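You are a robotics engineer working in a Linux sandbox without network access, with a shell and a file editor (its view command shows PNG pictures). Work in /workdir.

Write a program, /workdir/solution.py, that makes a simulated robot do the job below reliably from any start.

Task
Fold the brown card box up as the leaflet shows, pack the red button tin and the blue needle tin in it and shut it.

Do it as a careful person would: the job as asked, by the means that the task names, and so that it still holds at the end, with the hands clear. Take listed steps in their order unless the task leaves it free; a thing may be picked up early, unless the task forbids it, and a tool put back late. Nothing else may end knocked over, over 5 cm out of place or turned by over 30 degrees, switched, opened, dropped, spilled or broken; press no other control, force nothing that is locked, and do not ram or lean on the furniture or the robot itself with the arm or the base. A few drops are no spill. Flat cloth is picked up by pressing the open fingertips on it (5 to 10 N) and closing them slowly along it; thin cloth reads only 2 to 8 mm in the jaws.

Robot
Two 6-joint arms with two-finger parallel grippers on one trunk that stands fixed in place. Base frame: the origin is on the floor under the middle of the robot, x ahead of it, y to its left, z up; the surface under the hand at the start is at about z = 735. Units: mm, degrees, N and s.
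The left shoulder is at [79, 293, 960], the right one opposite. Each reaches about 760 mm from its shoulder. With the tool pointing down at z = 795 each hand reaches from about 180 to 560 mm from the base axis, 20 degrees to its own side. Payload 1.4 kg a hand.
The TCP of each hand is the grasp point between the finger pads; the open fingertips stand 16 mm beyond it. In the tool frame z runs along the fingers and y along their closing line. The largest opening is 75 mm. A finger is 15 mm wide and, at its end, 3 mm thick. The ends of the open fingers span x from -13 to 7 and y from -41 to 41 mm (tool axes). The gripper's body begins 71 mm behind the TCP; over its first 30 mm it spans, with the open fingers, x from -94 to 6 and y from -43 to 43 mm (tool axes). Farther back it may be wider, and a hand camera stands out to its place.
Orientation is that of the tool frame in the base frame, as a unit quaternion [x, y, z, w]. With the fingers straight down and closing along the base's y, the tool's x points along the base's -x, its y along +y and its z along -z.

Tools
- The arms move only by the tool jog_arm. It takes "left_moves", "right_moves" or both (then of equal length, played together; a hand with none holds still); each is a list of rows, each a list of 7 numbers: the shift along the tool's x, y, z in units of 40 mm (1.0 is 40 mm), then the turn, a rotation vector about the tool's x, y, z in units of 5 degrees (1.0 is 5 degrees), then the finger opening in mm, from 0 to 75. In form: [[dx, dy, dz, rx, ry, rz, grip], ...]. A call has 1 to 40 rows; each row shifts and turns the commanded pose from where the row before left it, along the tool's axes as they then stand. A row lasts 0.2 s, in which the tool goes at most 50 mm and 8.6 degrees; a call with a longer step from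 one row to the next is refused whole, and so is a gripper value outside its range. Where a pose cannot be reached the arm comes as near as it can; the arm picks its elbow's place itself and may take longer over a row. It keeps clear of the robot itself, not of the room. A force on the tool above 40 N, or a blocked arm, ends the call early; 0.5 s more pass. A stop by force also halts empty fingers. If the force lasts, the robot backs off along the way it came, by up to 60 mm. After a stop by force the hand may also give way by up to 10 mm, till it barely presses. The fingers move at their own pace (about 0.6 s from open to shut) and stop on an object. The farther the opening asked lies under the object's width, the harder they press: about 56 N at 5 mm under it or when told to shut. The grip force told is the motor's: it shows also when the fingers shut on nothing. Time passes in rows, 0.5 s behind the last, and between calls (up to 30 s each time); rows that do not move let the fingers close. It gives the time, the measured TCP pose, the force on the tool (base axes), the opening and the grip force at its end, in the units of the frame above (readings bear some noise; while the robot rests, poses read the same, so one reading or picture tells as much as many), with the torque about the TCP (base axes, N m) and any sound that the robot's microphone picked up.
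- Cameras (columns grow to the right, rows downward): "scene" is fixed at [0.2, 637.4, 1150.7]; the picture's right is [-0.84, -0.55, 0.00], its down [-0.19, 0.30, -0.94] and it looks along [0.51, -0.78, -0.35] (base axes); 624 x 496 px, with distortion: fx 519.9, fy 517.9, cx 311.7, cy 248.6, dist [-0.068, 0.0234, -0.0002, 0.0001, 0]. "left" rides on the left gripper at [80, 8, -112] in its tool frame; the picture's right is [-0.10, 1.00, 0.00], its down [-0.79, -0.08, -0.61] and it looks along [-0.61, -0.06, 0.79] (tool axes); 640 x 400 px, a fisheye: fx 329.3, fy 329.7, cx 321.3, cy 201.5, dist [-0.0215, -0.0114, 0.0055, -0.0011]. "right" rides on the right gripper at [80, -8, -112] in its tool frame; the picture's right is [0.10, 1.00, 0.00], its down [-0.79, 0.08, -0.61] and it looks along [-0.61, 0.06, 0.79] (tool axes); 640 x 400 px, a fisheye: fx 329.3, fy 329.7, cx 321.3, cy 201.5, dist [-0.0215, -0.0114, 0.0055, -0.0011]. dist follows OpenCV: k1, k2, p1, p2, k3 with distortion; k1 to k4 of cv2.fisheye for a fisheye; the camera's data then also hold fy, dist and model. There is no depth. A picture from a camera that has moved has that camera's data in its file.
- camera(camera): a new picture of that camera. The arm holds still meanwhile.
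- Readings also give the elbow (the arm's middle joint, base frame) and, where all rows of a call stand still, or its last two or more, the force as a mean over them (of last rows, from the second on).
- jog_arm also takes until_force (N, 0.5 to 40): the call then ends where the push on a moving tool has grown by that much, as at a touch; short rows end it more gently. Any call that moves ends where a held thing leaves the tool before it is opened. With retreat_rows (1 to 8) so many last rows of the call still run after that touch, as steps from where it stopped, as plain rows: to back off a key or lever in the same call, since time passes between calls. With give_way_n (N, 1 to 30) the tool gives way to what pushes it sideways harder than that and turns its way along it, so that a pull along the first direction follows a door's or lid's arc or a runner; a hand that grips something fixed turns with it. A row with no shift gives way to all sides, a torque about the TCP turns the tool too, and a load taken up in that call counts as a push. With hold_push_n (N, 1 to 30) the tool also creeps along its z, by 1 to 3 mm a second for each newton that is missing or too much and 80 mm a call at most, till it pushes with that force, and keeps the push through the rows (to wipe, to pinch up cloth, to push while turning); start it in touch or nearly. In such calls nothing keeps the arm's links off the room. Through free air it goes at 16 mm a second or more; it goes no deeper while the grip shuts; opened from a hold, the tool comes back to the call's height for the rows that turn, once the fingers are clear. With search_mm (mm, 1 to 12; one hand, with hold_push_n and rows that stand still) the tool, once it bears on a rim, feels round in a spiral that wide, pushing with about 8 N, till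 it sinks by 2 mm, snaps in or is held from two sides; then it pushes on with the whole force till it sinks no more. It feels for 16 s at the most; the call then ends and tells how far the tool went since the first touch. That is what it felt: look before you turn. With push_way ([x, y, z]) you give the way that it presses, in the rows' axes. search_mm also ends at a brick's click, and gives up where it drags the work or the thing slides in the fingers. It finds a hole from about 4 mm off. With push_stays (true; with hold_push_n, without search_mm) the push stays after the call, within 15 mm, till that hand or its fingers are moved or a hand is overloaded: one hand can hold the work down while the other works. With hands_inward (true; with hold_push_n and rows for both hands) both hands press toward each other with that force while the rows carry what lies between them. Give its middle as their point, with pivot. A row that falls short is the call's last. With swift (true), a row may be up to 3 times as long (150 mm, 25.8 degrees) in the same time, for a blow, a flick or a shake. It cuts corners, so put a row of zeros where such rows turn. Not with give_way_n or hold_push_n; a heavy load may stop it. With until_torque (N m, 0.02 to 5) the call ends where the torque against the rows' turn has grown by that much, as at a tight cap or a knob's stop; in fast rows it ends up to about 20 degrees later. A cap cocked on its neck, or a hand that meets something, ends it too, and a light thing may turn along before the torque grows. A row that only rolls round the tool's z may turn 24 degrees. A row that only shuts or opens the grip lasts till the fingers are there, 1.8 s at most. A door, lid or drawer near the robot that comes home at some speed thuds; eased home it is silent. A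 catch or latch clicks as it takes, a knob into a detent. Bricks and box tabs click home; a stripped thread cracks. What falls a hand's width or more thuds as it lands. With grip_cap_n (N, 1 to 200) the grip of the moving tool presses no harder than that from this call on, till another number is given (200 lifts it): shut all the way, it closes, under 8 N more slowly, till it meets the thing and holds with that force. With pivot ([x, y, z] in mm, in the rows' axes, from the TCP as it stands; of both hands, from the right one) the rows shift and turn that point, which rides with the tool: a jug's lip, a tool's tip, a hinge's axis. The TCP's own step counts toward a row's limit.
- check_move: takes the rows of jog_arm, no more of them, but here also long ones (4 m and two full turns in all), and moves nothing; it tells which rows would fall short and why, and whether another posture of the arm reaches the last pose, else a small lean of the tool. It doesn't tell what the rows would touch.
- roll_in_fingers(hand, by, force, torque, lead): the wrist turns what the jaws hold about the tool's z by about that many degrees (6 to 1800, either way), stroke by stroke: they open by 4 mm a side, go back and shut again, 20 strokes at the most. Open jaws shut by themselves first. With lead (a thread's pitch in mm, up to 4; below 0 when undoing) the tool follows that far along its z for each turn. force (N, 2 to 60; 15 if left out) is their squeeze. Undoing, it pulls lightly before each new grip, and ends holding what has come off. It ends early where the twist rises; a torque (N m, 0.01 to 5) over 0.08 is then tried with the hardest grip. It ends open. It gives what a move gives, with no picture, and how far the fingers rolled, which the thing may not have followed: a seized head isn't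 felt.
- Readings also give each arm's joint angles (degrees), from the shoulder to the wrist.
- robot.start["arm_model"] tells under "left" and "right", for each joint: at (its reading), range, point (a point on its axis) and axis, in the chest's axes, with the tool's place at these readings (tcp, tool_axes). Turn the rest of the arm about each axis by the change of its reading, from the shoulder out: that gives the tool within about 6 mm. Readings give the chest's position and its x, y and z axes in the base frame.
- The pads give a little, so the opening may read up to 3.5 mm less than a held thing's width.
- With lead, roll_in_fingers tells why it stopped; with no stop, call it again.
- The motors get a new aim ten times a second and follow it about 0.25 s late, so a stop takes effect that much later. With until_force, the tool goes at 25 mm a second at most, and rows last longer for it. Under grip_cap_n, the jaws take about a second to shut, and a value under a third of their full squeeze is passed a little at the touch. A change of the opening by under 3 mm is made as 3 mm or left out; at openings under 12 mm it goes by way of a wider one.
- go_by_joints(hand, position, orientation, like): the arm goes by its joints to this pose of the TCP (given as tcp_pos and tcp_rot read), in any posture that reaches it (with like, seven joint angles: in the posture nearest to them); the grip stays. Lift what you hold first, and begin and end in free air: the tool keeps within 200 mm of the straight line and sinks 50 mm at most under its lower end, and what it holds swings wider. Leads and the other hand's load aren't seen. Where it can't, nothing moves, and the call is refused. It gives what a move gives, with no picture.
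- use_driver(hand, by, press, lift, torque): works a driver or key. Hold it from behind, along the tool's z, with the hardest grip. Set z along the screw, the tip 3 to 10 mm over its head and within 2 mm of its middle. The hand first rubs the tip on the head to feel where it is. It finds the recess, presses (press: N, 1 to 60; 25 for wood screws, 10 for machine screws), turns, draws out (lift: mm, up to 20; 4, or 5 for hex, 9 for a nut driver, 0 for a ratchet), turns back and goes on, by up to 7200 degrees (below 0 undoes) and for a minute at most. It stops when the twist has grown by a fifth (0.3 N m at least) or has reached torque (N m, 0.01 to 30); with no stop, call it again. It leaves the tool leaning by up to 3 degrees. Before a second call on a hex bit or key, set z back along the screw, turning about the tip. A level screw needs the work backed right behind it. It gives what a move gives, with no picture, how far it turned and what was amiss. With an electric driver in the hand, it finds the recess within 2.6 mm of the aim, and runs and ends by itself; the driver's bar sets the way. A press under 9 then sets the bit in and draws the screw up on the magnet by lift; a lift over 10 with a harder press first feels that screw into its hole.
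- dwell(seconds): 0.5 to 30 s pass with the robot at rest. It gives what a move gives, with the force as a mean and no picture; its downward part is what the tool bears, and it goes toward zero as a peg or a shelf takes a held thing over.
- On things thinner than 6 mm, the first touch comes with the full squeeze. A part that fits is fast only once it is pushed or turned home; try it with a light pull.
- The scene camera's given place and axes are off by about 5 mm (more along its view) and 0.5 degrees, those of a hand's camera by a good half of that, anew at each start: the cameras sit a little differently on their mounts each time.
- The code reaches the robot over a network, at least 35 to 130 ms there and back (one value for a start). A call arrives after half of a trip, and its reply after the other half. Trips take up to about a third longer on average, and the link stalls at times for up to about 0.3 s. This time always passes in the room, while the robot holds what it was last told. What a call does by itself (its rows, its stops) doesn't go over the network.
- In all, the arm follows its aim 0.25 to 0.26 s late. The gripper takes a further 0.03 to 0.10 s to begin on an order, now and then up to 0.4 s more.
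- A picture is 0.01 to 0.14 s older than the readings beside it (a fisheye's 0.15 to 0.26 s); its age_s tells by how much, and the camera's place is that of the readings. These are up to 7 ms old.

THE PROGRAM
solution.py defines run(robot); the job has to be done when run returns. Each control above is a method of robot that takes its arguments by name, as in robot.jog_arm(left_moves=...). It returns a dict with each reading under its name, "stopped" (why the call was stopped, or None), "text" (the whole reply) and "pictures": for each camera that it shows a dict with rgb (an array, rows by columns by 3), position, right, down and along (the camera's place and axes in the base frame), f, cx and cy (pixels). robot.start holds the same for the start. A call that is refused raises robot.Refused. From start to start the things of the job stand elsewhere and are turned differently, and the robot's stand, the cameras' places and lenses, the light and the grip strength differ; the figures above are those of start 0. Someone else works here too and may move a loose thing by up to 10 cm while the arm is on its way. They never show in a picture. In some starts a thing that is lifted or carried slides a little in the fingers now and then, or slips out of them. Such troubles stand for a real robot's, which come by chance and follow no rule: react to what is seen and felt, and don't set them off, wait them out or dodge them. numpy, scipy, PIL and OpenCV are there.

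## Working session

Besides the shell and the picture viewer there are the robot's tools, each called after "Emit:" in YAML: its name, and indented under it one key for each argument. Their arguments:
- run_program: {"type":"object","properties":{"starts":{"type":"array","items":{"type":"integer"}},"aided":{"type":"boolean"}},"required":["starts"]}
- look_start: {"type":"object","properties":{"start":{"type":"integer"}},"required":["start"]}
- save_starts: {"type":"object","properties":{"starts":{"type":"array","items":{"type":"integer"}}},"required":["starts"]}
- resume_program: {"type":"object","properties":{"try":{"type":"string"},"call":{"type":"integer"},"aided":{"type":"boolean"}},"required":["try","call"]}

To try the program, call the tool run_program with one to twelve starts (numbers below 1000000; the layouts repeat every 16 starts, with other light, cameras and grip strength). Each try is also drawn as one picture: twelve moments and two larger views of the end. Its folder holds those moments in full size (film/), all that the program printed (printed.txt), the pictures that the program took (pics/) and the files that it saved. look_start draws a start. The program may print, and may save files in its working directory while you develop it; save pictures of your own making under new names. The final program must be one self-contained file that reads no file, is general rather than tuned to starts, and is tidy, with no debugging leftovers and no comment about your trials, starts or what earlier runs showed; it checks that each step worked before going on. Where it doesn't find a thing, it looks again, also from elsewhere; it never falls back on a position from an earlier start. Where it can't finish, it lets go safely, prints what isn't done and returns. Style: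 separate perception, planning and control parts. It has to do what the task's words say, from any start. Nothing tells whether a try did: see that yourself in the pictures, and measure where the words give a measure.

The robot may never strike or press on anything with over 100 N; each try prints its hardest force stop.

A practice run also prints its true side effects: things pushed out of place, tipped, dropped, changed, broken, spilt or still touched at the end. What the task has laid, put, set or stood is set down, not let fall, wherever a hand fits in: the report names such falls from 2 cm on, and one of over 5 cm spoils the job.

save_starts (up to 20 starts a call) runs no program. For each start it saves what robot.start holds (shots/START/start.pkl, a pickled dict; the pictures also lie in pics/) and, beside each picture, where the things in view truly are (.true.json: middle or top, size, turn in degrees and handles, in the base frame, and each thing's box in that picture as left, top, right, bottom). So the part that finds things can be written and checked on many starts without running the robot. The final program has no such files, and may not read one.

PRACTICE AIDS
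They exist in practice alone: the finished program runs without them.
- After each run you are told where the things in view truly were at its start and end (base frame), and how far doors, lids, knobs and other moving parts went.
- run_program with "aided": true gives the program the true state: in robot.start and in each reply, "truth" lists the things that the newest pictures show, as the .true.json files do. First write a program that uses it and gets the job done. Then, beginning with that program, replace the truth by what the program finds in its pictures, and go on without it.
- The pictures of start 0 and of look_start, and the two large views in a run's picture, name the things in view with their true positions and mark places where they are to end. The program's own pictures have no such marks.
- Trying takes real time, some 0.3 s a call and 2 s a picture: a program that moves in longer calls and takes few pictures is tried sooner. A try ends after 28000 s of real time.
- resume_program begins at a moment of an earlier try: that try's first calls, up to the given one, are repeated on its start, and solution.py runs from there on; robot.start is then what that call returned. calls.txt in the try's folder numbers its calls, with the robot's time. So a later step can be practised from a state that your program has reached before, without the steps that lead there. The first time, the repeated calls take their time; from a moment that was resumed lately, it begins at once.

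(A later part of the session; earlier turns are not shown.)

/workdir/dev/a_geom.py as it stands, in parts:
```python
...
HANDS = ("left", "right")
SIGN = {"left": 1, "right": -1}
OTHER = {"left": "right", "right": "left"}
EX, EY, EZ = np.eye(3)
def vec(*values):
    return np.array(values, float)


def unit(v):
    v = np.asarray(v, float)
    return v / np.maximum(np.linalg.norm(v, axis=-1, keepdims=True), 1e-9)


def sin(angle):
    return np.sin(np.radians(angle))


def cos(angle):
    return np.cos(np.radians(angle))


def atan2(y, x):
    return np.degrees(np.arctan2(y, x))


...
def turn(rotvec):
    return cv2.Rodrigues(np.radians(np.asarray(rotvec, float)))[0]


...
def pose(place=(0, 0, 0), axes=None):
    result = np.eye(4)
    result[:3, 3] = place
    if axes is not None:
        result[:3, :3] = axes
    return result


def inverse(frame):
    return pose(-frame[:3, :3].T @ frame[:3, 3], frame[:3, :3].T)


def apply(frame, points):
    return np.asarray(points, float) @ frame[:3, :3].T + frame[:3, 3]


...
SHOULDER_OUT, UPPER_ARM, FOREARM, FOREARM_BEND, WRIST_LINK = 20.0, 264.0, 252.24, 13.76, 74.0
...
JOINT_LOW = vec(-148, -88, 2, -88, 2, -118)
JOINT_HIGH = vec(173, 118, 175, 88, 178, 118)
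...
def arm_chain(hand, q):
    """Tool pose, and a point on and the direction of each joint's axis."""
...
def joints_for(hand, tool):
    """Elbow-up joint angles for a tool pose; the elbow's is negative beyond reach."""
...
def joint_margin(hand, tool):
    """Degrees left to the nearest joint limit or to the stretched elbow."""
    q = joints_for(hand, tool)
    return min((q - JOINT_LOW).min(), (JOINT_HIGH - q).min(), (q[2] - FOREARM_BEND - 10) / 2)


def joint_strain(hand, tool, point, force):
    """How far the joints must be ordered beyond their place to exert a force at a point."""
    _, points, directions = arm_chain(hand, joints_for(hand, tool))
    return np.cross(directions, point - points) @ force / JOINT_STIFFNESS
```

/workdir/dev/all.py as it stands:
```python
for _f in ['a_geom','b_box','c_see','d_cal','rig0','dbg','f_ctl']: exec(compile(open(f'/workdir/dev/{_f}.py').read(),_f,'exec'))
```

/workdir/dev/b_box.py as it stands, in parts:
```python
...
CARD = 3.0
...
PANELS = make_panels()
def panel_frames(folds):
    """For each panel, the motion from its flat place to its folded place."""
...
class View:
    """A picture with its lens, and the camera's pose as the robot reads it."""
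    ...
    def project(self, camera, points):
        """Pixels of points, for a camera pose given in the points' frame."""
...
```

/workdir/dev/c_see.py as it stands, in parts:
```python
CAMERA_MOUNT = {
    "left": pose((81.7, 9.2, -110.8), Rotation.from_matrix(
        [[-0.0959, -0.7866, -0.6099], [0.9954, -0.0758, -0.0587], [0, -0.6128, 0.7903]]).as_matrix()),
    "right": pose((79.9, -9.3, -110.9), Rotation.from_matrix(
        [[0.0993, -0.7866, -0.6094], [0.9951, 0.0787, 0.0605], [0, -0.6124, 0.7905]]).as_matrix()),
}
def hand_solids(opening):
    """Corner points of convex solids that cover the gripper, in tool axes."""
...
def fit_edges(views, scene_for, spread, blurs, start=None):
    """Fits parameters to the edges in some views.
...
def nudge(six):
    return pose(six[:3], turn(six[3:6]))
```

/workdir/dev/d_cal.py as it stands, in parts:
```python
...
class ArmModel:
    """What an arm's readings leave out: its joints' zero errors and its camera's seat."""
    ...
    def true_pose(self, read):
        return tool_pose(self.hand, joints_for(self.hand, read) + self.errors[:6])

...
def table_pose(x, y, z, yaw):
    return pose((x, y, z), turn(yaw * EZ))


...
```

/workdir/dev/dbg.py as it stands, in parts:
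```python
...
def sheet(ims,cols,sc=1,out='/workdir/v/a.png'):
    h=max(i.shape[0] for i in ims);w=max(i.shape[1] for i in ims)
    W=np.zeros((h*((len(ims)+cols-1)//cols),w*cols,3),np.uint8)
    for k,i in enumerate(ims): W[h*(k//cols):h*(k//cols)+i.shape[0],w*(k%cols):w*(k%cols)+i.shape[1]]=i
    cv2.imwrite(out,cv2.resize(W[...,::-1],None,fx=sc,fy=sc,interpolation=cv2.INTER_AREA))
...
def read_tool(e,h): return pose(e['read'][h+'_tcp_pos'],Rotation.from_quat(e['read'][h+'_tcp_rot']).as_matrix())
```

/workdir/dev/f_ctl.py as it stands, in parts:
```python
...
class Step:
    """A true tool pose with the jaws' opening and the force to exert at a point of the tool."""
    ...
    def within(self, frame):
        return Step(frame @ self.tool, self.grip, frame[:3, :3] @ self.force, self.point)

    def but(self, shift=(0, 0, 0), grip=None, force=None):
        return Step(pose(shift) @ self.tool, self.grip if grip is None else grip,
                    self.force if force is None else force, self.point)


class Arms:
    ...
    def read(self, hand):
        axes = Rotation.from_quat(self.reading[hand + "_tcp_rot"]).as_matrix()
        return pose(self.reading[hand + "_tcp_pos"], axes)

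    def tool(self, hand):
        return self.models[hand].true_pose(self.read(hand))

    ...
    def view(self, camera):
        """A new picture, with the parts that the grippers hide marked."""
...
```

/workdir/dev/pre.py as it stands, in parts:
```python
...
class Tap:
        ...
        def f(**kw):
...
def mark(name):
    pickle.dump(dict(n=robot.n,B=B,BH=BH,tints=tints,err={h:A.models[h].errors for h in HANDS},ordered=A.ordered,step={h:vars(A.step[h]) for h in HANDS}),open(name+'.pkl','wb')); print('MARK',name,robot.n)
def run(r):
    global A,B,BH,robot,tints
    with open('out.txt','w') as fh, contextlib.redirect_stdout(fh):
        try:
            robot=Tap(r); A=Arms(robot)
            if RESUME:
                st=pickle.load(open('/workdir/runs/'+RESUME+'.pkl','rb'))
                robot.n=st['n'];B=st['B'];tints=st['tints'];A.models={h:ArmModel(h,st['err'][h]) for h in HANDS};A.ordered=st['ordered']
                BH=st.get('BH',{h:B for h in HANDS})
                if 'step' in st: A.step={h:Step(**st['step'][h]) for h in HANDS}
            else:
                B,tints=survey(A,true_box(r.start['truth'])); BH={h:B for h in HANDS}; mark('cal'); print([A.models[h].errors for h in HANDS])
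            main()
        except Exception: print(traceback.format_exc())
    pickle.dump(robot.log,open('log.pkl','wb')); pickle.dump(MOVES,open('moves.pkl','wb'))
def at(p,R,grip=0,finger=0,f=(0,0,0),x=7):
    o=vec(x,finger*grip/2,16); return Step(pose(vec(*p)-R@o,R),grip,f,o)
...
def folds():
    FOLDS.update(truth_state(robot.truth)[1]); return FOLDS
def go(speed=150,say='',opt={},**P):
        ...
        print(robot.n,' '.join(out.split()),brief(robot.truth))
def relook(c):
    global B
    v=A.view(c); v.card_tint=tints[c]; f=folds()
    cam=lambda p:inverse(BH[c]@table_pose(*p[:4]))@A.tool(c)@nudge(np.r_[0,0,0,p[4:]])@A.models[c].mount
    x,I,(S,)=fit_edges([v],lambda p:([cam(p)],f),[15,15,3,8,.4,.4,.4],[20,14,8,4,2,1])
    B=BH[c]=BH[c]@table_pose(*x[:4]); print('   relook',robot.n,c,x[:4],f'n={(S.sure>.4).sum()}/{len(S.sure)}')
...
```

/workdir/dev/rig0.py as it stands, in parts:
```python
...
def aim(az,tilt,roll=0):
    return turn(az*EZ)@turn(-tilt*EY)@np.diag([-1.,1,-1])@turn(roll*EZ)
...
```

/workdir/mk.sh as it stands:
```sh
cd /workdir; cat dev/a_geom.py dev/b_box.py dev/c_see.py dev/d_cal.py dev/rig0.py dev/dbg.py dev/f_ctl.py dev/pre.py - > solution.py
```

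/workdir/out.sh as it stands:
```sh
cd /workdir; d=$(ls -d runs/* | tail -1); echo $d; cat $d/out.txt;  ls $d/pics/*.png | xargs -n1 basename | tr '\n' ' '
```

```bash
cd /workdir; sh mk.sh <<'E'
RESUME='007_start1/cal'
def main():
    RL=turn(-22*EX)@aim(0,15); RR=turn(15*EX)@aim(0,20)
    go(left=at((0,30,150),RL),right=at((0,-140,150),RR,75,-1))
    go(left=at((0,30,15),RL),right=at((0,-129,12),RR,75,-1))
    relook('left');relook('right')
    hold=lambda f=vec(0,0,0),n=18: at((0,30,0),RL,f=vec(-f[0]*.8,-f[1]*.8,-n))
    def hook(a,N=8,T=3.4):
        r=vec(0,-cos(a),sin(a));t=vec(0,sin(a),cos(a));return at(vec(0,-76.5,0)+46*r-1*t-(2*EZ if T==0 else 0),RR,75,-1,T*t-N*r)
    for N,lean,tilt in ((8,15,20),(12,15,20),(12,8,5)):
        RR=turn(lean*EX)@aim(0,tilt)
        go(right=at((0,-129,12),RR,75,-1))
        go(30,'r',left=[hold(n=0),hold()],right=at((0,-128.5,-3),RR,75,-1))
        for S,sp in (([hook(0,N,0)],60),([hook(8,N),hook(30,N),hook(50,N)],200)):
            go(sp,'r',left=[hold(s.force) for s in S],right=S)
        for i in range(3): go(say='r',right=S[-1])
        go(60,'r',left=hold(),right=[hook(50,0,0.1),hook(50,0,0.1).but((0,0,15)),at((0,-135,55),RR,75,-1)])
        a0=folds()['right side']
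        if a0>12: break
    else: return
    mark('hooked')
    RR=turn(35*EX)@aim(0,20)
    go(right=[at((0,-135,65),RR),at((0,-132,6),RR)])
    def push(a,T=4,rad=41):
        r=vec(0,-cos(a),sin(a));t=vec(0,sin(a),cos(a));e=vec(0,-76.5,0)+49*r-1.5*t
        return at(e+RR@vec(0,-3.5,8) if a<65 else vec(0,-76.5,0)+rad*r-3*t,RR,f=T*t-(T*r if a<50 else 0))
    go(60,'r',right=push(a0,0))
    for a in (a0+5,45,60,75,90,105,120,130,140,150,160,170):
        go(40,'r',left=hold(push(a).force),right=push(a))
    robot.dwell(seconds=6); A.view('scene')
    go(60,'r',left=hold(),right=[push(a,T) for a,T in((150,2),(130,1),(110,0),(90,0),(70,0),(55,0))])
    mark('side')
E
```

```text
(no output)
```

Emit:
resume_program:
  try: "007_start1"
  call: 20
  aided: true

```text
start 1: the program ran to its end; ended at 76 s after 37 calls; force stops 0; side effects: kit box is still touched; picture: runs/018_start1/film.png
truly, at the start (base frame, mm): brown card box middle [425.0, -14.0, 736.0], turned -98.0 degrees; red button tin middle [391.0, 259.0, 744.0], turned -91.0 degrees; brown card box inside top [427.0, -14.0, 738.0], turned -98.0 degrees; blue needle tin middle [417.0, -256.0, 744.0], turned -70.0 degrees; small orange t-shirt middle [601.0, 568.0, 766.0], its own corners (two of the hem, then the upper outer ends) [[569.0, 557.0, 744.0], [595.0, 550.0, 736.0], [659.0, 482.0, 736.0], [574.0, 668.0, 737.0]], the middle of its top edge [645.0, 585.0, 737.0], 21% lying open; brown card box left front ear middle [337.0, 100.0, 736.0], turned to -0.0 degrees (shut 90.0, open 0.0); brown card box right front ear middle [310.0, -101.0, 736.0], turned to -0.0 degrees (shut 90.0, open 0.0); small folded t-shirt middle [408.0, 827.0, 766.0], turned -89.0 degrees
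truly, at the end (base frame, mm): brown card box middle [425.0, -14.0, 736.0], turned -98.0 degrees; red button tin middle [391.0, 259.0, 744.0], turned -91.0 degrees; brown card box inside top [427.0, -14.0, 738.0], turned -98.0 degrees; blue needle tin middle [417.0, -256.0, 744.0], turned -70.0 degrees; brown card box right side middle [416.0, -88.0, 761.0], turned to 94.4 degrees (shut 90.0, open 0.0); brown card box left side middle [439.0, 86.0, 737.0], turned to 0.0 degrees (shut 90.0, open 0.0); brown card box right front ear middle [319.0, -95.0, 762.0], turned to -43.1 degrees (shut 90.0, open 0.0); brown card box right back ear middle [506.0, -119.0, 762.0], turned to -43.1 degrees (shut 90.0, open 0.0); brown card box back wall middle [526.0, -27.0, 736.0], turned to 0.0 degrees (shut 90.0, open 0.0); brown card box front wall middle [325.0, -1.0, 736.0], turned to -0.0 degrees (shut 90.0, open 0.0); brown card box left back ear middle [539.0, 73.0, 737.0], turned to 0.0 degrees (shut 90.0, open 0.0); brown card box left front ear middle [337.0, 100.0, 737.0], turned to -0.0 degrees (shut 90.0, open 0.0); brown card box wall top middle [297.0, 3.0, 737.0], turned to -0.0 degrees (shut 90.0, open 0.0); brown card box inner wall middle [270.0, 7.0, 737.0], turned to -0.0 degrees (shut 90.0, open 0.0); brown card box lid middle [621.0, -40.0, 737.0], turned to -0.0 degrees (shut 90.0, open 0.0); brown card box left lid wing middle [636.0, 49.0, 737.0], turned to 0.0 degrees (shut 90.0, open 0.0)
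truly, parts that move: brown card box left front ear turns from 90 (shut) to 0 (open) degrees: -0 at the start, -0 to -0 on the way, -0 at the end; brown card box right front ear turns from 90 (shut) to 0 (open) degrees: -0 at the start, -77.2 to -0 on the way, -43.1 at the end; brown card box right side turns from 90 (shut) to 0 (open) degrees: -0 at the start, -0 to 160.4 on the way, 94.4 at the end; brown card box front wall turns from 90 (shut) to 0 (open) degrees: -0 at the start, -0 to -0 on the way, -0 at the end; brown card box wall top turns from 90 (shut) to 0 (open) degrees: -0 at the start, -0 to -0 on the way, -0 at the end; brown card box right back ear turns from 90 (shut) to 0 (open) degrees: 0 at the start, -77.2 to 0 on the way, -43.1 at the end; brown card box inner wall turns from 90 (shut) to 0 (open) degrees: 0 at the start, 0 to 0 on the way, -0 at the end; brown card box back wall turns from 90 (shut) to 0 (open) degrees: -0 at the start, -0 to -0 on the way, 0 at the end
```

```bash
cd /workdir; sh out.sh
```

```text
runs/018_start1
   relook 23 left [ 1.  -0.6 -2.6 -0.1] n=97/101
   relook 24 right [-1.9  1.6 -1.7 -0.1] n=140/142
26 r [ -1.4 -129.5 -1. ] e[-1.4 -1. 2. ] F[ 0 -1 2] <425 -14 736 y-8 t0> 
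27 r [ -0.1 -121.8 -0.2] e[-0.1 0.7 2.8] F[ -2 -10 6] <425 -14 736 y-8 t0> 
28 r [ -0.6 -86.6 37.2] e[-0.6 20.3 2.6] F[-1 -2 -1] <425 -14 736 y-8 t0> rs=6
29 r [ -0.3 -84.4 38.1] e[-0.3 22.4 3.5] F[-1 -1 -2] <425 -14 736 y-8 t0> rs=6
30 r [ -0.3 -84.4 38.1] e[-0.3 22.4 3.5] F[ 0 -2 -2] <425 -14 736 y-8 t0> rs=6
31 r [ -0.3 -84.3 38.1] e[-0.3 22.5 3.5] F[-1 -1 -1] <425 -14 736 y-8 t0> rs=6
32 r [ -0.4 -135.5 55.7] e[-0.4 -0.5 0.7] F[ 3 3 -2] <425 -14 736 y-8 t0> rs=6
34 r [ -1.3 -129.9 -0.8] e[-1.3 -1.4 2.2] F[0 0 2] <425 -14 736 y-8 t0> rs=6
35 r [ -0.5 -119.6 -0.2] e[-0.5 2.9 2.8] F[ -3 -14 5] <425 -14 736 y-8 t0> rs=6
36 r [ -0.5 -105.1 32.1] e[-0.5 1.7 -2.5] F[ 1 -9 1] <425 -14 736 y-8 t0> rs=48
37 r [ -0.5 -105.1 32. ] e[-0.5 1.8 -2.6] F[ 2 -8 0] <425 -14 736 y-8 t0> rs=48
38 r [ -0.5 -105.1 32. ] e[-0.5 1.8 -2.6] F[ 2 -9 2] <425 -14 736 y-8 t0> rs=48
39 r [ -0.5 -105.1 32.1] e[-0.5 1.8 -2.5] F[ 1 -9 0] <425 -14 736 y-8 t0> rs=48
40 r [ -1.6 -135.6 53.5] e[-1.6 -0.6 -1.5] F[ 3 2 -1] <425 -14 736 y-8 t0> rs=23
MARK hooked 40
42 r [ 1.7 -120.6 10.5] e[-1.1 -0. 0.6] F[-2 -2 0] <425 -14 736 y-8 t0> rs=23
43 r [ 1.6 -116.6 16.8] e[-1.2 2.3 3. ] F[ 2 -6 0] <425 -14 736 y-8 t0> rs=30
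44 r [ 1.6 -108.6 27.5] e[-1.1 2.2 2. ] F[ 2 -6 -2] <425 -14 736 y-8 t0> rs=46
45 r [ 1.7 -100.5 34.1] e[-1. 0.3 0.6] F[ 0 -5 -1] <425 -14 736 y-8 t0> rs=58
46 r [ 2. -91.7 39. ] e[ 2. -1.7 0.2] F[ 1 -5 -3] <425 -14 736 y-8 t0> rs=70
47 r [ 1.6 -81.7 41. ] e[ 1.6 -2.2 -0. ] F[-2 -5 0] <425 -14 736 y-8 t0> rs=84
48 r [ 1.2 -70.6 40.7] e[ 1.2 -1.9 0.3] F[-1 -5 3] <425 -14 736 y-8 t0> rs=100
49 r [ 0.5 -60.5 37.7] e[ 0.5 -1.9 0.7] F[ 1 -4 3] <425 -14 736 y-8 t0> rs=115
50 r [ 0.5 -54.3 34. ] e[ 0.5 -1.8 0.7] F[-2 -4 4] <425 -14 736 y-8 t0> rs=125
51 r [ 0.2 -48.8 29.6] e[ 0.2 -1.8 0.9] F[-1 -4 6] <425 -14 736 y-8 t0> rs=135
52 r [ -0.5 -45.4 25.4] e[-0.5 -2.9 2.3] F[-2 -8 12] <425 -14 736 y-8 t0> rbe=-11 rfe=-11 rs=141
53 r [ -0.8 -42.5 20.5] e[-0.8 -3.5 3.6] F[ -4 -13 18] <425 -14 736 y-8 t0> rbe=-30 rfe=-30 rs=148
54 r [ -1. -38.9 13.5] e[-1. -2.3 3.4] F[ -4 -12 17] <425 -14 736 y-8 t0> rbe=-74 rfe=-74 rs=160
57 r [ 1.3 -104.5 31.6] e[-1.4 -0.2 0.5] F[0 1 2] <425 -14 736 y-8 t0> rbe=-43 rfe=-43 rs=94
MARK side 57
026_right.png 030_left.png 031_right.png 070_scene.png 
```

```bash
cd /workdir
cat > dev/ov.py <<'E'
# overlay hand hulls on logged pictures: ov.py run index crop scale
exec(open('/workdir/dev/all.py').read())
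import sys
L=pickle.load(open(sys.argv[1]+'/log.pkl','rb'));st=pickle.load(open('runs/007_start1/cal.pkl','rb'))
e=L[int(sys.argv[2])];v=View(e['pic']);sc=3;im=cv2.resize(v.rgb,None,fx=sc,fy=sc,interpolation=cv2.INTER_CUBIC);im=(255*(im/255)**.6).astype(np.uint8)
for h in HANDS:
    T=ArmModel(h,st['err'][h]).true_pose(read_tool(e,h))
    for s in hand_solids(e['read'][h+'_gripper_width']):
        cv2.polylines(im,[cv2.convexHull((v.project(v.read_pose,apply(T,s))*sc).astype(np.int32))],True,(255,0,0) if h=='left' else (0,255,255),1)
x0,y0,x1,y1=[int(a)*sc for a in sys.argv[3].split(',')];sheet([im[y0:y1,x0:x1]],1)
E
python dev/ov.py runs/018_start1 -1 140,110,400,360
```

```text
(no output)
```

View /workdir/v/a.png

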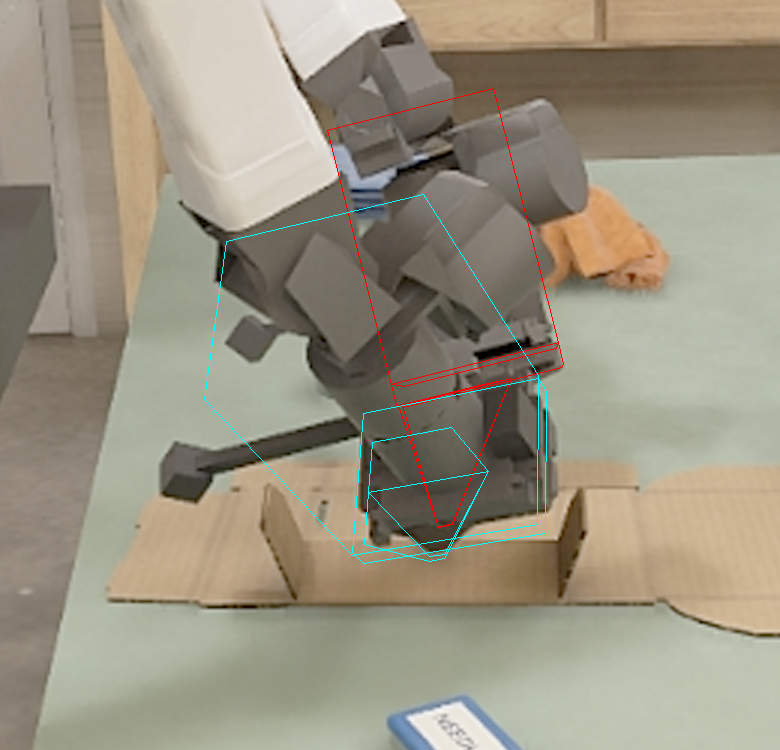

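```bash
cd /workdir; cat > dev/clear.py <<'E'
# dev: clearance model
from scipy.spatial import cKDTree, ConvexHull
def surf(P,step=9):
    H=ConvexHull(P);out=[]
    for t in P[H.simplices]:
        n=int(max(np.linalg.norm(t-np.roll(t,1,0),axis=1))/step)+1
        out+=[(i*t[0]+j*t[1]+(n-i-j)*t[2])/n for i in range(n+1) for j in range(n+1-i)]
    out=np.array(out);return out[np.unique(np.round(out/(step*.6)),axis=0,return_index=True)[1]]
_HC={}
def hand_cloud(h,w):
    k=(h,round(w/5))
    if k not in _HC:
        c=CAMERA_MOUNT[h][:3,3]+vec(6,0,-8);cube=vec(*[(x,y,z) for x in(-1,1) for y in(-1,1) for z in(-1,1)])
        S=hand_solids(w)[:3]+[vec(*[(x,y,z) for x in (7,-94) for y in (-45,45) for z in (-75,-100)]),vec(*[(-44+34*cos(a),34*sin(a),z) for a in range(0,360,45) for z in(-100,-200)])]
        _HC[k]=np.concatenate([surf(s) for s in S]+[surf(c+cube*13),np.linspace(c,(-15,0,-125),12)])
    return _HC[k]
def body(h,T,w):
    P=apply(T,hand_cloud(h,w));pts=arm_chain(h,joints_for(h,T))[1]
    L=np.concatenate([np.linspace(pts[2],pts[3],12),np.linspace(pts[3],pts[4],4)])
    _,p,d=arm_chain(h,joints_for(h,T));L=np.r_[L,[pts[4]+SIGN[h]*d[4]*55]]
    return P,L
def clearance(Ts,ws):
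    (a,la),(b,lb)=[body(h,Ts[h],ws[h]) for h in HANDS];ta,tb=cKDTree(a),cKDTree(b)
    return min(ta.query(b,distance_upper_bound=60)[0].min(),ta.query(lb)[0].min()-40,tb.query(la)[0].min()-40,cKDTree(la).query(lb)[0].min()-80,60)
def room(h,T,w):
    P,L=body(h,T,w);hi=P[hand_cloud(h,w)[:,2]<-50]
    beam=lambda Q:np.hypot(np.maximum(Q[:,0]-150,0),np.maximum(Q[:,2]-890,0)).min()
    return min(beam(P),beam(L)-40),hi[:,2].min()-735,(P[:,0]-.3*(P[:,2]-735)).max()
E
cat > dev/t10.py <<'E'
exec(open('/workdir/dev/all.py').read());exec(open('/workdir/dev/clear.py').read())
def order(h,s): return joints_for(h,s.tool)+joint_strain(h,s.tool,apply(s.tool,s.point),s.force)
def mg(q): return min((q-JOINT_LOW).min(),(JOINT_HIGH-q).min(),(q[2]-FOREARM_BEND-10)/2)
for c in ((400,0,0),(385,60,-40),(410,60,-55),(380,60,-55),(400,60,-70),(370,60,-70),(370,60,-90)):
    B=table_pose(c[0],c[1],736.5,c[2]);print(c)
    for name,L,N in (('left side',49,13),('right side',49,13),('front',101,6),('left wing',41,13),('right wing',41,13),('flap',37.5,13)):
        p=PANELS[name];out=''
        for h in HANDS:
          for fl in (1,-1):
            ok=[]
            for tilt in range(-40,51,10):
                R=turn(-15*p.axis)@aim(atan2(fl*p.axis[1],fl*p.axis[0]),tilt);fi=np.sign(R[:,1]@p.outward);o=vec(7 if tilt>=0 else -5,fi*37.5,16);m=99
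                for a in (0,50):
                    r=turn(a*p.axis)@p.outward;t=np.cross(p.axis,r)
                    s=Step(pose(p.pivot+L*r-R@o,R),75,N*.28*t-N*r,o).within(B)
                    m=min(m,mg(order(h,s)),joint_margin(h,s.tool),room(h,s.tool,75)[0]-10)
                if m>3: ok.append(tilt)
            if ok: out+=f' {h[0]}{fl:+d}:{ok[0]}..{ok[-1]}'
        print('   ',name,apply(B,p.pivot+L*p.outward)[:2].round(),out)
E
python dev/t10.py; python -c "
exec(open('/workdir/dev/all.py').read());print(PANELS['right side'].axis)"
```

```text
(400, 0, 0)
    left side [400. 126.]  l+1:-20..50 r+1:30..50
    right side [ 400. -126.]  l-1:30..50 r-1:-20..50
    front [222.   0.]  l-1:-20..10 r+1:-20..10
    left wing [595. 112.]  l+1:20..50
    right wing [ 595. -112.]  r-1:20..50
    flap [706.   0.] 
(385, 60, -40)
    left side [466. 156.]  l+1:-10..50
    right side [304. -36.]  l-1:-10..50 r+1:-20..40 r-1:-40..40
    front [249. 174.]  l+1:-40..0 l-1:30..30 r+1:10..20
    left wing [607.  21.]  l+1:40..50
    right wing [ 462. -152.]  l-1:30..50 r+1:-40..-10 r-1:-30..50
    flap [ 619. -137.]  r-1:30..50
(410, 60, -55)
    left side [513. 132.]  l+1:10..50
    right side [307. -12.]  l-1:-10..50 r+1:-40..50 r-1:-40..20
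    front [308. 205.]  l+1:-40..50 l-1:-20..-10 r+1:30..50
    left wing [614. -35.]  l+1:50..50
    right wing [ 430. -164.]  l-1:30..50 r+1:-40..20 r-1:-40..50
    flap [ 586. -191.]  r-1:20..50
(380, 60, -55)
    left side [483. 132.]  l+1:0..50
    right side [277. -12.]  l-1:-20..50 r+1:-20..50 r-1:-40..10
    front [278. 205.]  l+1:-40..10 l-1:-10..0
    left wing [584. -35.]  l+1:40..50
    right wing [ 400. -164.]  l-1:30..50 r+1:-40..20 r-1:-40..50
    flap [ 556. -191.]  r-1:10..50
(400, 60, -70)
    left side [518. 103.]  l+1:10..50
    right side [282.  17.]  l-1:-20..50 r+1:-30..50 r-1:-40..-20
    front [339. 227.]  l+1:-30..50 r+1:40..50
    left wing [572. -85.]  l+1:50..50
    right wing [ 361. -162.]  l-1:20..50 r+1:-40..50 r-1:-40..30
    flap [ 505. -228.]  r-1:0..50
(370, 60, -70)
    left side [488. 103.]  l+1:10..50
    right side [252.  17.]  l-1:-20..50 r+1:-30..50 r-1:-40..-30
    front [309. 227.]  l+1:-40..20
    left wing [542. -85.]  l+1:40..50
    right wing [ 331. -162.]  l-1:20..50 r+1:-40..50 r-1:-40..30
    flap [ 475. -228.]  r-1:-10..50
(370, 60, -90)
    left side [496.  60.]  l+1:20..50 l-1:-40..-10 r-1:40..50
    right side [244.  60.]  l-1:-40..50 r+1:-20..50
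    front [370. 238.]  l+1:-20..50
    left wing [ 482. -135.]  l+1:50..50 r+1:-40..0 r-1:10..50
    right wing [ 258. -135.]  l-1:0..50 r+1:-40..50 r-1:-40..-20
    flap [ 370. -246.]  r-1:-30..50
[-1.  0.  0.]
```

```bash
cd /workdir
cat > dev/e_plan.py <<'E'
# ---------------------------------------------------------------------------
# Planning: paths of the fingertips, in the box's frame
# ---------------------------------------------------------------------------

CREASE_MOMENT = 1.1  # N mm for each mm of a crease
TIP_Z = 16.0


def finger_points(opening, finger):
    """Points on the four long edges of a finger (of both if finger is 0), in tool axes."""
    back = np.arange(0, 70, 1.5)
    thick, wide = np.interp(back, (0, 14, 78), (2.2, 5.3, 32)), np.interp(back, (0, 16, 78), (-5, -13, -62))
    return np.concatenate([np.column_stack([x + 0 * back, s * (opening / 2 + y + 0 * back), TIP_Z - back])
                           for s in ((finger,) if finger else (1, -1)) for x in (7, wide) for y in (0, thick)])


def tip_at(place, axes, opening=0.0, finger=0, force=(0, 0, 0)):
    """The step that has the lower corner of a fingertip at a place."""
    point = vec(7 if axes[2, 0] <= 0 else -5, finger * opening / 2, TIP_Z)
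    return Step(pose(place - axes @ point, axes), opening, force, point)


class Hinge:
    """Where a panel's crease lies and how the panel stands, for given folds."""

    def __init__(self, name, folds, angle=None):
        panel = self.panel = PANELS[name]
        self.frame = panel_frames(folds if angle is None else {**folds, name: angle})[name]
        self.pivot = apply(self.frame, panel.pivot)
        self.axis, self.outward, self.inward = (self.frame[:3, :3] @ v for v in (panel.axis, panel.outward, EZ))
        self.moment = CREASE_MOMENT * np.linalg.norm(panel.outline[0] - panel.outline[1])

    def spot(self, along, radius):
        return self.pivot + along * self.axis + radius * self.outward


def hook_step(hinge, along, radius, axes, bite, lift=1.0, opening=75):
    """One open finger's tip digs into the panel's cut edge and carries it by friction."""
    finger = np.sign(axes[:, 1] @ hinge.panel.outward)
    force = lift * hinge.moment / radius * hinge.inward - bite * hinge.outward
    return tip_at(hinge.spot(along, radius - 0.35 * bite) - hinge.inward, axes, opening, finger, force)


def push_step(hinge, along, radius, axes, load=1.0, opening=0.0, finger=0):
    """The finger bears on the panel's outer face, or on its rim if that is met first."""
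    step = tip_at(hinge.spot(along, radius), axes, opening, finger, load * hinge.moment / radius * hinge.inward)
    points = apply(inverse(hinge.frame) @ step.tool, finger_points(opening, finger))
    outline = hinge.panel.outline
    over = (points[:, :2] >= outline.min(0) - 1).all(1) & (points[:, :2] <= outline.max(0) + 1).all(1)
    return step.but(-(points[over, 2].max() + CARD / 2) * hinge.inward)


E
sed -i 's#dev/f_ctl.py#dev/e_plan.py dev/f_ctl.py#; s#dev/pre.py#dev/pre.py dev/exp.py#' mk.sh; sed -i "s/'f_ctl'/'e_plan','f_ctl'/" dev/all.py
cat > dev/exp.py <<'E'
HOLD={}
def lean(h,l,t,roll=0): return turn(-SIGN[h]*l*EX)@aim(0,t,SIGN[h]*roll)
def cur(h): return A.step[h].within(inverse(BH[h]))
def up(h,z=90):
    s=cur(h); return s.but((0,0,max(0,z-apply(s.tool,s.point)[2])),force=(0,0,0))
def over(s,z=90): return s.but((0,0,max(0,z-apply(s.tool,s.point)[2])),force=(0,0,0))
def travel(z=90,**P):
    go(100,**{h:[cur(h).but(force=(0,0,0)),up(h,z)] for h in P}); go(200,**{h:over(s,z) for h,s in P.items()}); go(120,**P)
def holding(h,f=vec(0,0,0),n=None): return HOLD[h].but(force=(-.8*f[0],-.8*f[1],-(HOLD['n'] if n is None else n)))
def work(h,S,sp,say=True): go(sp,h[0] if say else '',**{h:S,OTHER[h]:[holding(OTHER[h],s.force) for s in S]})
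def hold(h,p,R,n=18): HOLD[h]=tip_at(vec(*p),R); HOLD['n']=n; return HOLD[h].but((0,0,15))
def hook(h,name,along,L,R,top=55,bite=13,opening=75):
    o=OTHER[h];H=lambda a:Hinge(name,folds(),a)
    st=hook_step(H(0),along,L+3,R,0,0,opening)
    travel(**{h:st.but((0,0,13)),o:HOLD[o].but((0,0,15))})
    relook(o);relook(h)
    go(30,h[0],**{o:[HOLD[o],holding(o)],h:st.but((0,0,-2))})
    work(h,[hook_step(H(0),along,L,R,bite,0,opening).but((0,0,-2))],60)
    work(h,[hook_step(H(a),along,L,R,bite,1,opening) for a in (8,top*.4,top*.7,top)],100)
    s=hook_step(H(top),along,L,R,0,0,opening)
    work(h,[s,s.but(15*H(top).outward)],60)
def press(h,name,along,rad,R,top,wait=6,z=70,back=None):
    H=lambda a:Hinge(name,folds(),a);a0=folds()[name]
    P=lambda a,l=1:push_step(H(a),along,rad,R,l)
    st=P(a0,0).but(-8*unit(H(a0).inward*(1,1,0)))
    travel(z,**{h:st})
    work(h,[P(a0,0)]+[P(a) for a in np.linspace(a0+8,top,10)],70)
    if wait: robot.dwell(seconds=wait)
    work(h,[P(a,l) for a,l in zip(np.linspace(top-10,back or .5*top-8,5),(.7,.4,.2,0,0))],70)
E
sh mk.sh <<'E'
RESUME='007_start1/cal'
def main():
    go(left=at((0,100,150),aim(0,15)),right=at((0,-140,150),aim(0,15)))
    for h in ('right','left'):
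        o=OTHER[h];hold(o,(0,25*SIGN[o],0),lean(o,22,15))
        hook(h,h+' side',0,49,lean(h,15,20),65)
        press(h,h+' side',0,41,lean(h,30,20),146)
    mark('sides')
    for h in ('left','right'):
        o=OTHER[h]
        if h=='right':
            travel(left=hold(o,(0,25,0),lean(o,22,15)),right=at((0,-110,90),lean(h,15,15)));relook(o);relook(h);go(30,left=[HOLD[o],holding(o)])
        for e in ('front','back'):
            n=f'{h} {e} ear';al=4*np.sign(Hinge(n,folds()).axis[2])
            press(h,n,al,36,lean(h,12,10),140)
    mark('ears');A.view('scene')
E
```

```text
(no output)
```

Emit:
resume_program:
  try: "007_start1"
  call: 20
  aided: true

```text
start 1: the program ran to its end; ended at 159 s after 62 calls; force stops 10, the hardest at 72 N; side effects: kit box is still touched; picture: runs/019_start1/film.png
truly, at the start (base frame, mm): brown card box middle [425.0, -14.0, 736.0], turned -98.0 degrees; red button tin middle [391.0, 259.0, 744.0], turned -91.0 degrees; brown card box inside top [427.0, -14.0, 738.0], turned -98.0 degrees; blue needle tin middle [417.0, -256.0, 744.0], turned -70.0 degrees; small orange t-shirt middle [601.0, 568.0, 766.0], its own corners (two of the hem, then the upper outer ends) [[569.0, 557.0, 744.0], [595.0, 550.0, 736.0], [659.0, 482.0, 736.0], [574.0, 668.0, 737.0]], the middle of its top edge [645.0, 585.0, 737.0], 21% lying open; brown card box left front ear middle [337.0, 100.0, 736.0], turned to -0.0 degrees (shut 90.0, open 0.0); brown card box right front ear middle [310.0, -101.0, 736.0], turned to -0.0 degrees (shut 90.0, open 0.0); small folded t-shirt middle [408.0, 827.0, 766.0], turned -89.0 degrees
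truly, at the end (base frame, mm): brown card box middle [438.0, 20.0, 736.0], turned -102.0 degrees; red button tin middle [391.0, 259.0, 744.0], turned -91.0 degrees; brown card box inside top [440.0, 19.0, 738.0], turned -102.0 degrees; blue needle tin middle [417.0, -256.0, 744.0], turned -70.0 degrees; brown card box right back ear middle [516.0, -99.0, 743.0], turned to 1.2 degrees (shut 90.0, open 0.0); brown card box left side middle [459.0, 119.0, 737.0], turned to 0.0 degrees (shut 90.0, open 0.0); brown card box right lid wing middle [615.0, -111.0, 737.0], turned to 0.0 degrees (shut 90.0, open 0.0); brown card box back wall middle [537.0, -2.0, 736.0], turned to 0.0 degrees (shut 90.0, open 0.0); brown card box front wall middle [339.0, 41.0, 737.0], turned to 0.0 degrees (shut 90.0, open 0.0); brown card box right side middle [417.0, -78.0, 743.0], turned to 15.2 degrees (shut 90.0, open 0.0); brown card box left back ear middle [558.0, 97.0, 737.0], turned to 0.3 degrees (shut 90.0, open 0.0); brown card box left front ear middle [359.0, 140.0, 737.0], turned to 0.0 degrees (shut 90.0, open 0.0); brown card box wall top middle [312.0, 47.0, 737.0], turned to -0.0 degrees (shut 90.0, open 0.0); brown card box lid middle [631.0, -22.0, 736.0], turned to -0.0 degrees (shut 90.0, open 0.0); brown card box inner wall middle [285.0, 52.0, 737.0], turned to -0.0 degrees (shut 90.0, open 0.0); brown card box right front ear middle [317.0, -57.0, 743.0], turned to 0.9 degrees (shut 90.0, open 0.0)
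truly, parts that move: brown card box left front ear turns from 90 (shut) to 0 (open) degrees: -0 at the start, -0 to 0.5 on the way, 0 at the end; brown card box right front ear turns from 90 (shut) to 0 (open) degrees: -0 at the start, -0 to 0.9 on the way, 0.9 at the end; brown card box right side turns from 90 (shut) to 0 (open) degrees: -0 at the start, -0 to 15.9 on the way, 15.2 at the end; brown card box front wall turns from 90 (shut) to 0 (open) degrees: -0 at the start, -0 to 0.1 on the way, 0 at the end; brown card box wall top turns from 90 (shut) to 0 (open) degrees: -0 at the start, -0 to -0 on the way, -0 at the end; brown card box right back ear turns from 90 (shut) to 0 (open) degrees: 0 at the start, 0 to 1.2 on the way, 1.2 at the end; brown card box inner wall turns from 90 (shut) to 0 (open) degrees: 0 at the start, 0 to 0 on the way, -0 at the end; brown card box back wall turns from 90 (shut) to 0 (open) degrees: -0 at the start, -0 to -0 on the way, 0 at the end
```

```bash
cd /workdir; sh out.sh
```

```text
runs/019_start1
   relook 25 left [ 0.4 -2.1 -2.  -0.3] n=93/95
   relook 26 right [-0.8  1.2 -1.  -0.3] n=131/133
27 r [ -0.2 -130.3 -1.6] e[-0.2 -1.8 1.4] F[-2 0 2] <425 -14 736 y-8 t0> 
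28 r [ 0.1 -119.3 -0.3] e[0.1 1.7 2.7] F[ -3 -16 6] <425 -14 736 y-8 t0> 
29 r [ -2.6 -74.9 41.3] e[-2.6 21.3 1.4] F[-1 -3 0] <425 -14 736 y-8 t0> rs=8
30 r [ -0.8 -104.3 56.8] e[-0.8 0.2 -0.7] F[ 2 2 -1] <425 -14 736 y-8 t0> rs=8
   !! 33 ['stopped in row 5 (right hand): the force on the tool passed its limit at 41 N (the readings are from after the stop); the commanded pose is now the measured one']
   !! 34 ['stopped in row 3 (right hand): the force on the tool passed its limit at 62 N (the readings are from after the stop); the commanded pose is now the measured one']
34 r [ -1.8 -127.6 -2.6] e[ -1.8 -84.2 -26.9] F[ 0 -10 13] <428 -7 736 y-8 t0> rs=10
36 r [ 0.1 -98.8 33.1] e[ 0.1 -0.5 -2. ] F[ 1 1 -1] <432 12 736 y-10 t0> rs=15
   relook 40 right [ 3.9 22.1 -0.6 -2. ] n=103/104
   relook 41 left [ 2.8 24.1 -0.3 -2. ] n=84/86
42 l [ -1. 123.8 1.1] e[-1. -4.7 4.1] F[-4 -1 7] <434 10 736 y-10 t0> rs=15
43 l [ 1.9 80. 5.6] e[ 1.9 -41. 8.6] F[-4 0 1] <437 18 736 y-10 t0> rs=15
44 l [-10.5 72.1 35.5] e[-10.5 -24.1 -4.4] F[-1 1 -2] <438 22 736 y-10 t0> rs=15
45 l [ -0.6 103.5 54.9] e[-0.6 -0.9 -2.7] F[-2 0 -1] <438 22 736 y-10 t0> rs=15
   !! 48 ['stopped in row 6 (left hand): the force on the tool passed its limit at 48 N (the readings are from after the stop); the commanded pose is now the measured one']
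   !! 49 ['stopped in row 4 (left hand): the force on the tool passed its limit at 50 N (the readings are from after the stop); the commanded pose is now the measured one']
49 l [ -0.8 114.6 -4.7] e[ -0.8 71.2 -29. ] F[-5 11 21] <439 17 736 y-11 t0> rs=15
51 l [ 0.2 99.6 36.2] e[0.2 1.2 1.1] F[ 1 -1 1] <439 17 736 y-11 t0> rs=15
MARK sides 51
   !! 54 ['stopped in row 6 (left hand): the force on the tool passed its limit at 53 N (the readings are from after the stop); the commanded pose is now the measured one']
   !! 55 ['stopped in row 3 (left hand): the force on the tool passed its limit at 72 N (the readings are from after the stop); the commanded pose is now the measured one']
55 l [-123. 100.8 2.1] e[-72.3 -0.6 -27.1] F[2 2 8] <440 17 736 y-10 t0> rs=15
57 l [-131.7 102.3 7.2] e[ 0.7 0.9 -2.2] F[1 0 0] <439 17 736 y-10 t0> rs=15
61 l [ 41.8 104.3 20.3] e[-5. 2.9 -4.2] F[ 7 -1 -2] <439 16 736 y-10 t0> rs=15
MARGIN left [18.5 79.1 23.6 66.  79.4 13.5]
63 l [106.5 103.4 24.1] e[1.5 2. 0.2] F[-7 0 1] <439 16 736 y-10 t0> rs=15
MARGIN left [18.5 79.1 23.6 66.  79.4 13.5]
MARGIN left [18.5 79.1 23.6 66.  79.4 13.5]
   relook 67 left [ 5.7 10.8 -0.4 -0.1] n=108/109
   relook 68 right [ 7.4  8.6  0.2 -0.4] n=93/95
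   !! 72 ['stopped in row 5 (right hand): the force on the tool passed its limit at 55 N (the readings are from after the stop); the commanded pose is now the measured one']
   !! 73 ['stopped in row 3 (right hand): the force on the tool passed its limit at 62 N (the readings are from after the stop); the commanded pose is now the measured one']
73 r [-111.7 -131.9 -0.2] e[-60.7 -35.2 -36.3] F[2 1 4] <439 15 736 y-10 t0> rs=15
75 r [-129.2 -102.8 19.4] e[ 0.2 -1.2 1.4] F[0 0 1] <440 17 736 y-10 t0> rs=16
   !! 78 ['stopped in row 6 (right hand): the force on the tool passed its limit at 48 N (the readings are from after the stop); the commanded pose is now the measured one']
   !! 79 ['stopped in row 4 (right hand): the force on the tool passed its limit at 54 N (the readings are from after the stop); the commanded pose is now the measured one']
79 r [ 109. -132.6 -5.2] e[ 61.9 -35.1 -37. ] F[ 3 -2 13] <441 15 736 y-10 t0> rs=16
81 r [102.4 -98.1 25. ] e[-2.4 -0.4 -5.9] F[-7 -3 1] <438 20 736 y-12 t0> rs=15
MARK ears 81
026_right.png 032_left.png 033_right.png 051_right.png 052_left.png 087_left.png 088_right.png 106_scene.png 
```

```bash
cd /workdir; python - <<'E'
s=open('dev/pre.py').read()
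s=s.replace("def relook(c):","    assert opt or not A.reading['stopped']\ndef relook(c):")
s=s.replace("except Exception: print(traceback.format_exc())","except Exception: print(traceback.format_exc(-2))")
open('dev/pre.py','w').write(s)
s=open('dev/exp.py').read()
s=s.replace("    work(h,[s,s.but(15*H(top).outward)],60)\n","    work(h,[s,s.but(15*H(top).outward)],60)\n    assert folds()[name]>18\n")
open('dev/exp.py','w').write(s)
E
sh mk.sh <<'E'
RESUME='007_start1/cal'
def main():
    go(left=at((0,100,150),aim(0,15)),right=at((0,-140,150),aim(0,15)))
    for h,N,l,t in (('right',17,15,20),('left',12,8,0)):
        o=OTHER[h];s=SIGN[h];R=lean(h,0,10)
        travel(**{o:hold(o,(0,-25*s,0),lean(o,22,15),26),h:at((0,100*s,15),R)});relook(o);relook(h)
        go(30,'lr',**{o:[HOLD[o],holding(o)],h:[at((0,100*s,0),R),at((0,100*s,0),R,f=(0,0,-8))]})
        for f in (2,4,6,8,10): go(30,h[0],**{h:at((0,100*s,0),R,f=(0,f*s,-8))})
        R=lean(h,l,t);name=h+' side';H=lambda a:Hinge(name,folds(),a)
        st=hook_step(H(0),0,52,R,0,0)
        travel(30,**{h:st.but((0,0,13))});relook(h)
        go(30,h[0],**{h:st.but((0,0,-2))})
        work(h,[hook_step(H(0),0,49,R,N,0).but((0,0,-2))],60)
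        for a in (0,5,10,20,35,50):
            if a: work(h,[hook_step(H(a),0,49,R,N,min(1,a/8))],100)
            v=A.view(h);v.card_tint=tints[h];T=inverse(BH[h])@A.tool(h)
            x,I,(S,)=fit_edges([v],lambda p:([T@nudge(p)@A.models[h].mount],folds()),[3,3,3,1,1,1],[8,4,2,1])
            print('    seen in panel',apply(inverse(Hinge(name,folds()).frame)@T@nudge(x),st.point),folds()[name])
        e=hook_step(H(50),0,49,R,0,0);work(h,[e,e.but((0,0,20))],60)
E
```

```text
(no output)
```

Emit:
resume_program:
  try: "007_start1"
  call: 20
  aided: true

```text
start 1: the program ran to its end; ended at 79 s after 59 calls; force stops 0; side effects: kit box is still touched; picture: runs/020_start1/film.png
truly, at the start (base frame, mm): brown card box middle [425.0, -14.0, 736.0], turned -98.0 degrees; red button tin middle [391.0, 259.0, 744.0], turned -91.0 degrees; brown card box inside top [427.0, -14.0, 738.0], turned -98.0 degrees; blue needle tin middle [417.0, -256.0, 744.0], turned -70.0 degrees; small orange t-shirt middle [601.0, 568.0, 766.0], its own corners (two of the hem, then the upper outer ends) [[569.0, 557.0, 744.0], [595.0, 550.0, 736.0], [659.0, 482.0, 736.0], [574.0, 668.0, 737.0]], the middle of its top edge [645.0, 585.0, 737.0], 21% lying open; brown card box left front ear middle [337.0, 100.0, 736.0], turned to -0.0 degrees (shut 90.0, open 0.0); brown card box right front ear middle [310.0, -101.0, 736.0], turned to -0.0 degrees (shut 90.0, open 0.0); small folded t-shirt middle [408.0, 827.0, 766.0], turned -89.0 degrees
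truly, at the end (base frame, mm): brown card box middle [425.0, -15.0, 736.0], turned -98.0 degrees; red button tin middle [391.0, 259.0, 744.0], turned -91.0 degrees; brown card box inside top [427.0, -15.0, 738.0], turned -98.0 degrees; blue needle tin middle [417.0, -256.0, 744.0], turned -70.0 degrees; brown card box right side middle [412.0, -115.0, 742.0], turned to 12.0 degrees (shut 90.0, open 0.0); brown card box left side middle [439.0, 85.0, 742.0], turned to 12.4 degrees (shut 90.0, open 0.0); brown card box back wall middle [526.0, -28.0, 736.0], turned to 0.0 degrees (shut 90.0, open 0.0); brown card box front wall middle [325.0, -2.0, 737.0], turned to 0.0 degrees (shut 90.0, open 0.0); brown card box right back ear middle [512.0, -128.0, 742.0], turned to 0.0 degrees (shut 90.0, open 0.0); brown card box left back ear middle [538.0, 71.0, 742.0], turned to 0.0 degrees (shut 90.0, open 0.0); brown card box right front ear middle [310.0, -101.0, 742.0], turned to 0.0 degrees (shut 90.0, open 0.0); brown card box left front ear middle [337.0, 98.0, 742.0], turned to 0.0 degrees (shut 90.0, open 0.0); brown card box wall top middle [297.0, 2.0, 737.0], turned to -0.0 degrees (shut 90.0, open 0.0); brown card box inner wall middle [270.0, 6.0, 737.0], turned to -0.0 degrees (shut 90.0, open 0.0); brown card box lid middle [621.0, -41.0, 737.0], turned to -0.0 degrees (shut 90.0, open 0.0); brown card box right lid wing middle [612.0, -132.0, 736.0], turned to 0.0 degrees (shut 90.0, open 0.0)
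truly, parts that move: brown card box left front ear turns from 90 (shut) to 0 (open) degrees: -0 at the start, -0 to -0 on the way, 0 at the end; brown card box right front ear turns from 90 (shut) to 0 (open) degrees: -0 at the start, -0 to -0 on the way, 0 at the end; brown card box right side turns from 90 (shut) to 0 (open) degrees: -0 at the start, -0 to 32.7 on the way, 12 at the end; brown card box front wall turns from 90 (shut) to 0 (open) degrees: -0 at the start, -0 to -0 on the way, 0 at the end; brown card box wall top turns from 90 (shut) to 0 (open) degrees: -0 at the start, -0 to -0 on the way, -0 at the end; brown card box right back ear turns from 90 (shut) to 0 (open) degrees: 0 at the start, 0 to 0 on the way, 0 at the end; brown card box inner wall turns from 90 (shut) to 0 (open) degrees: 0 at the start, 0 to 0 on the way, -0 at the end; brown card box back wall turns from 90 (shut) to 0 (open) degrees: -0 at the start, -0 to -0 on the way, 0 at the end
```

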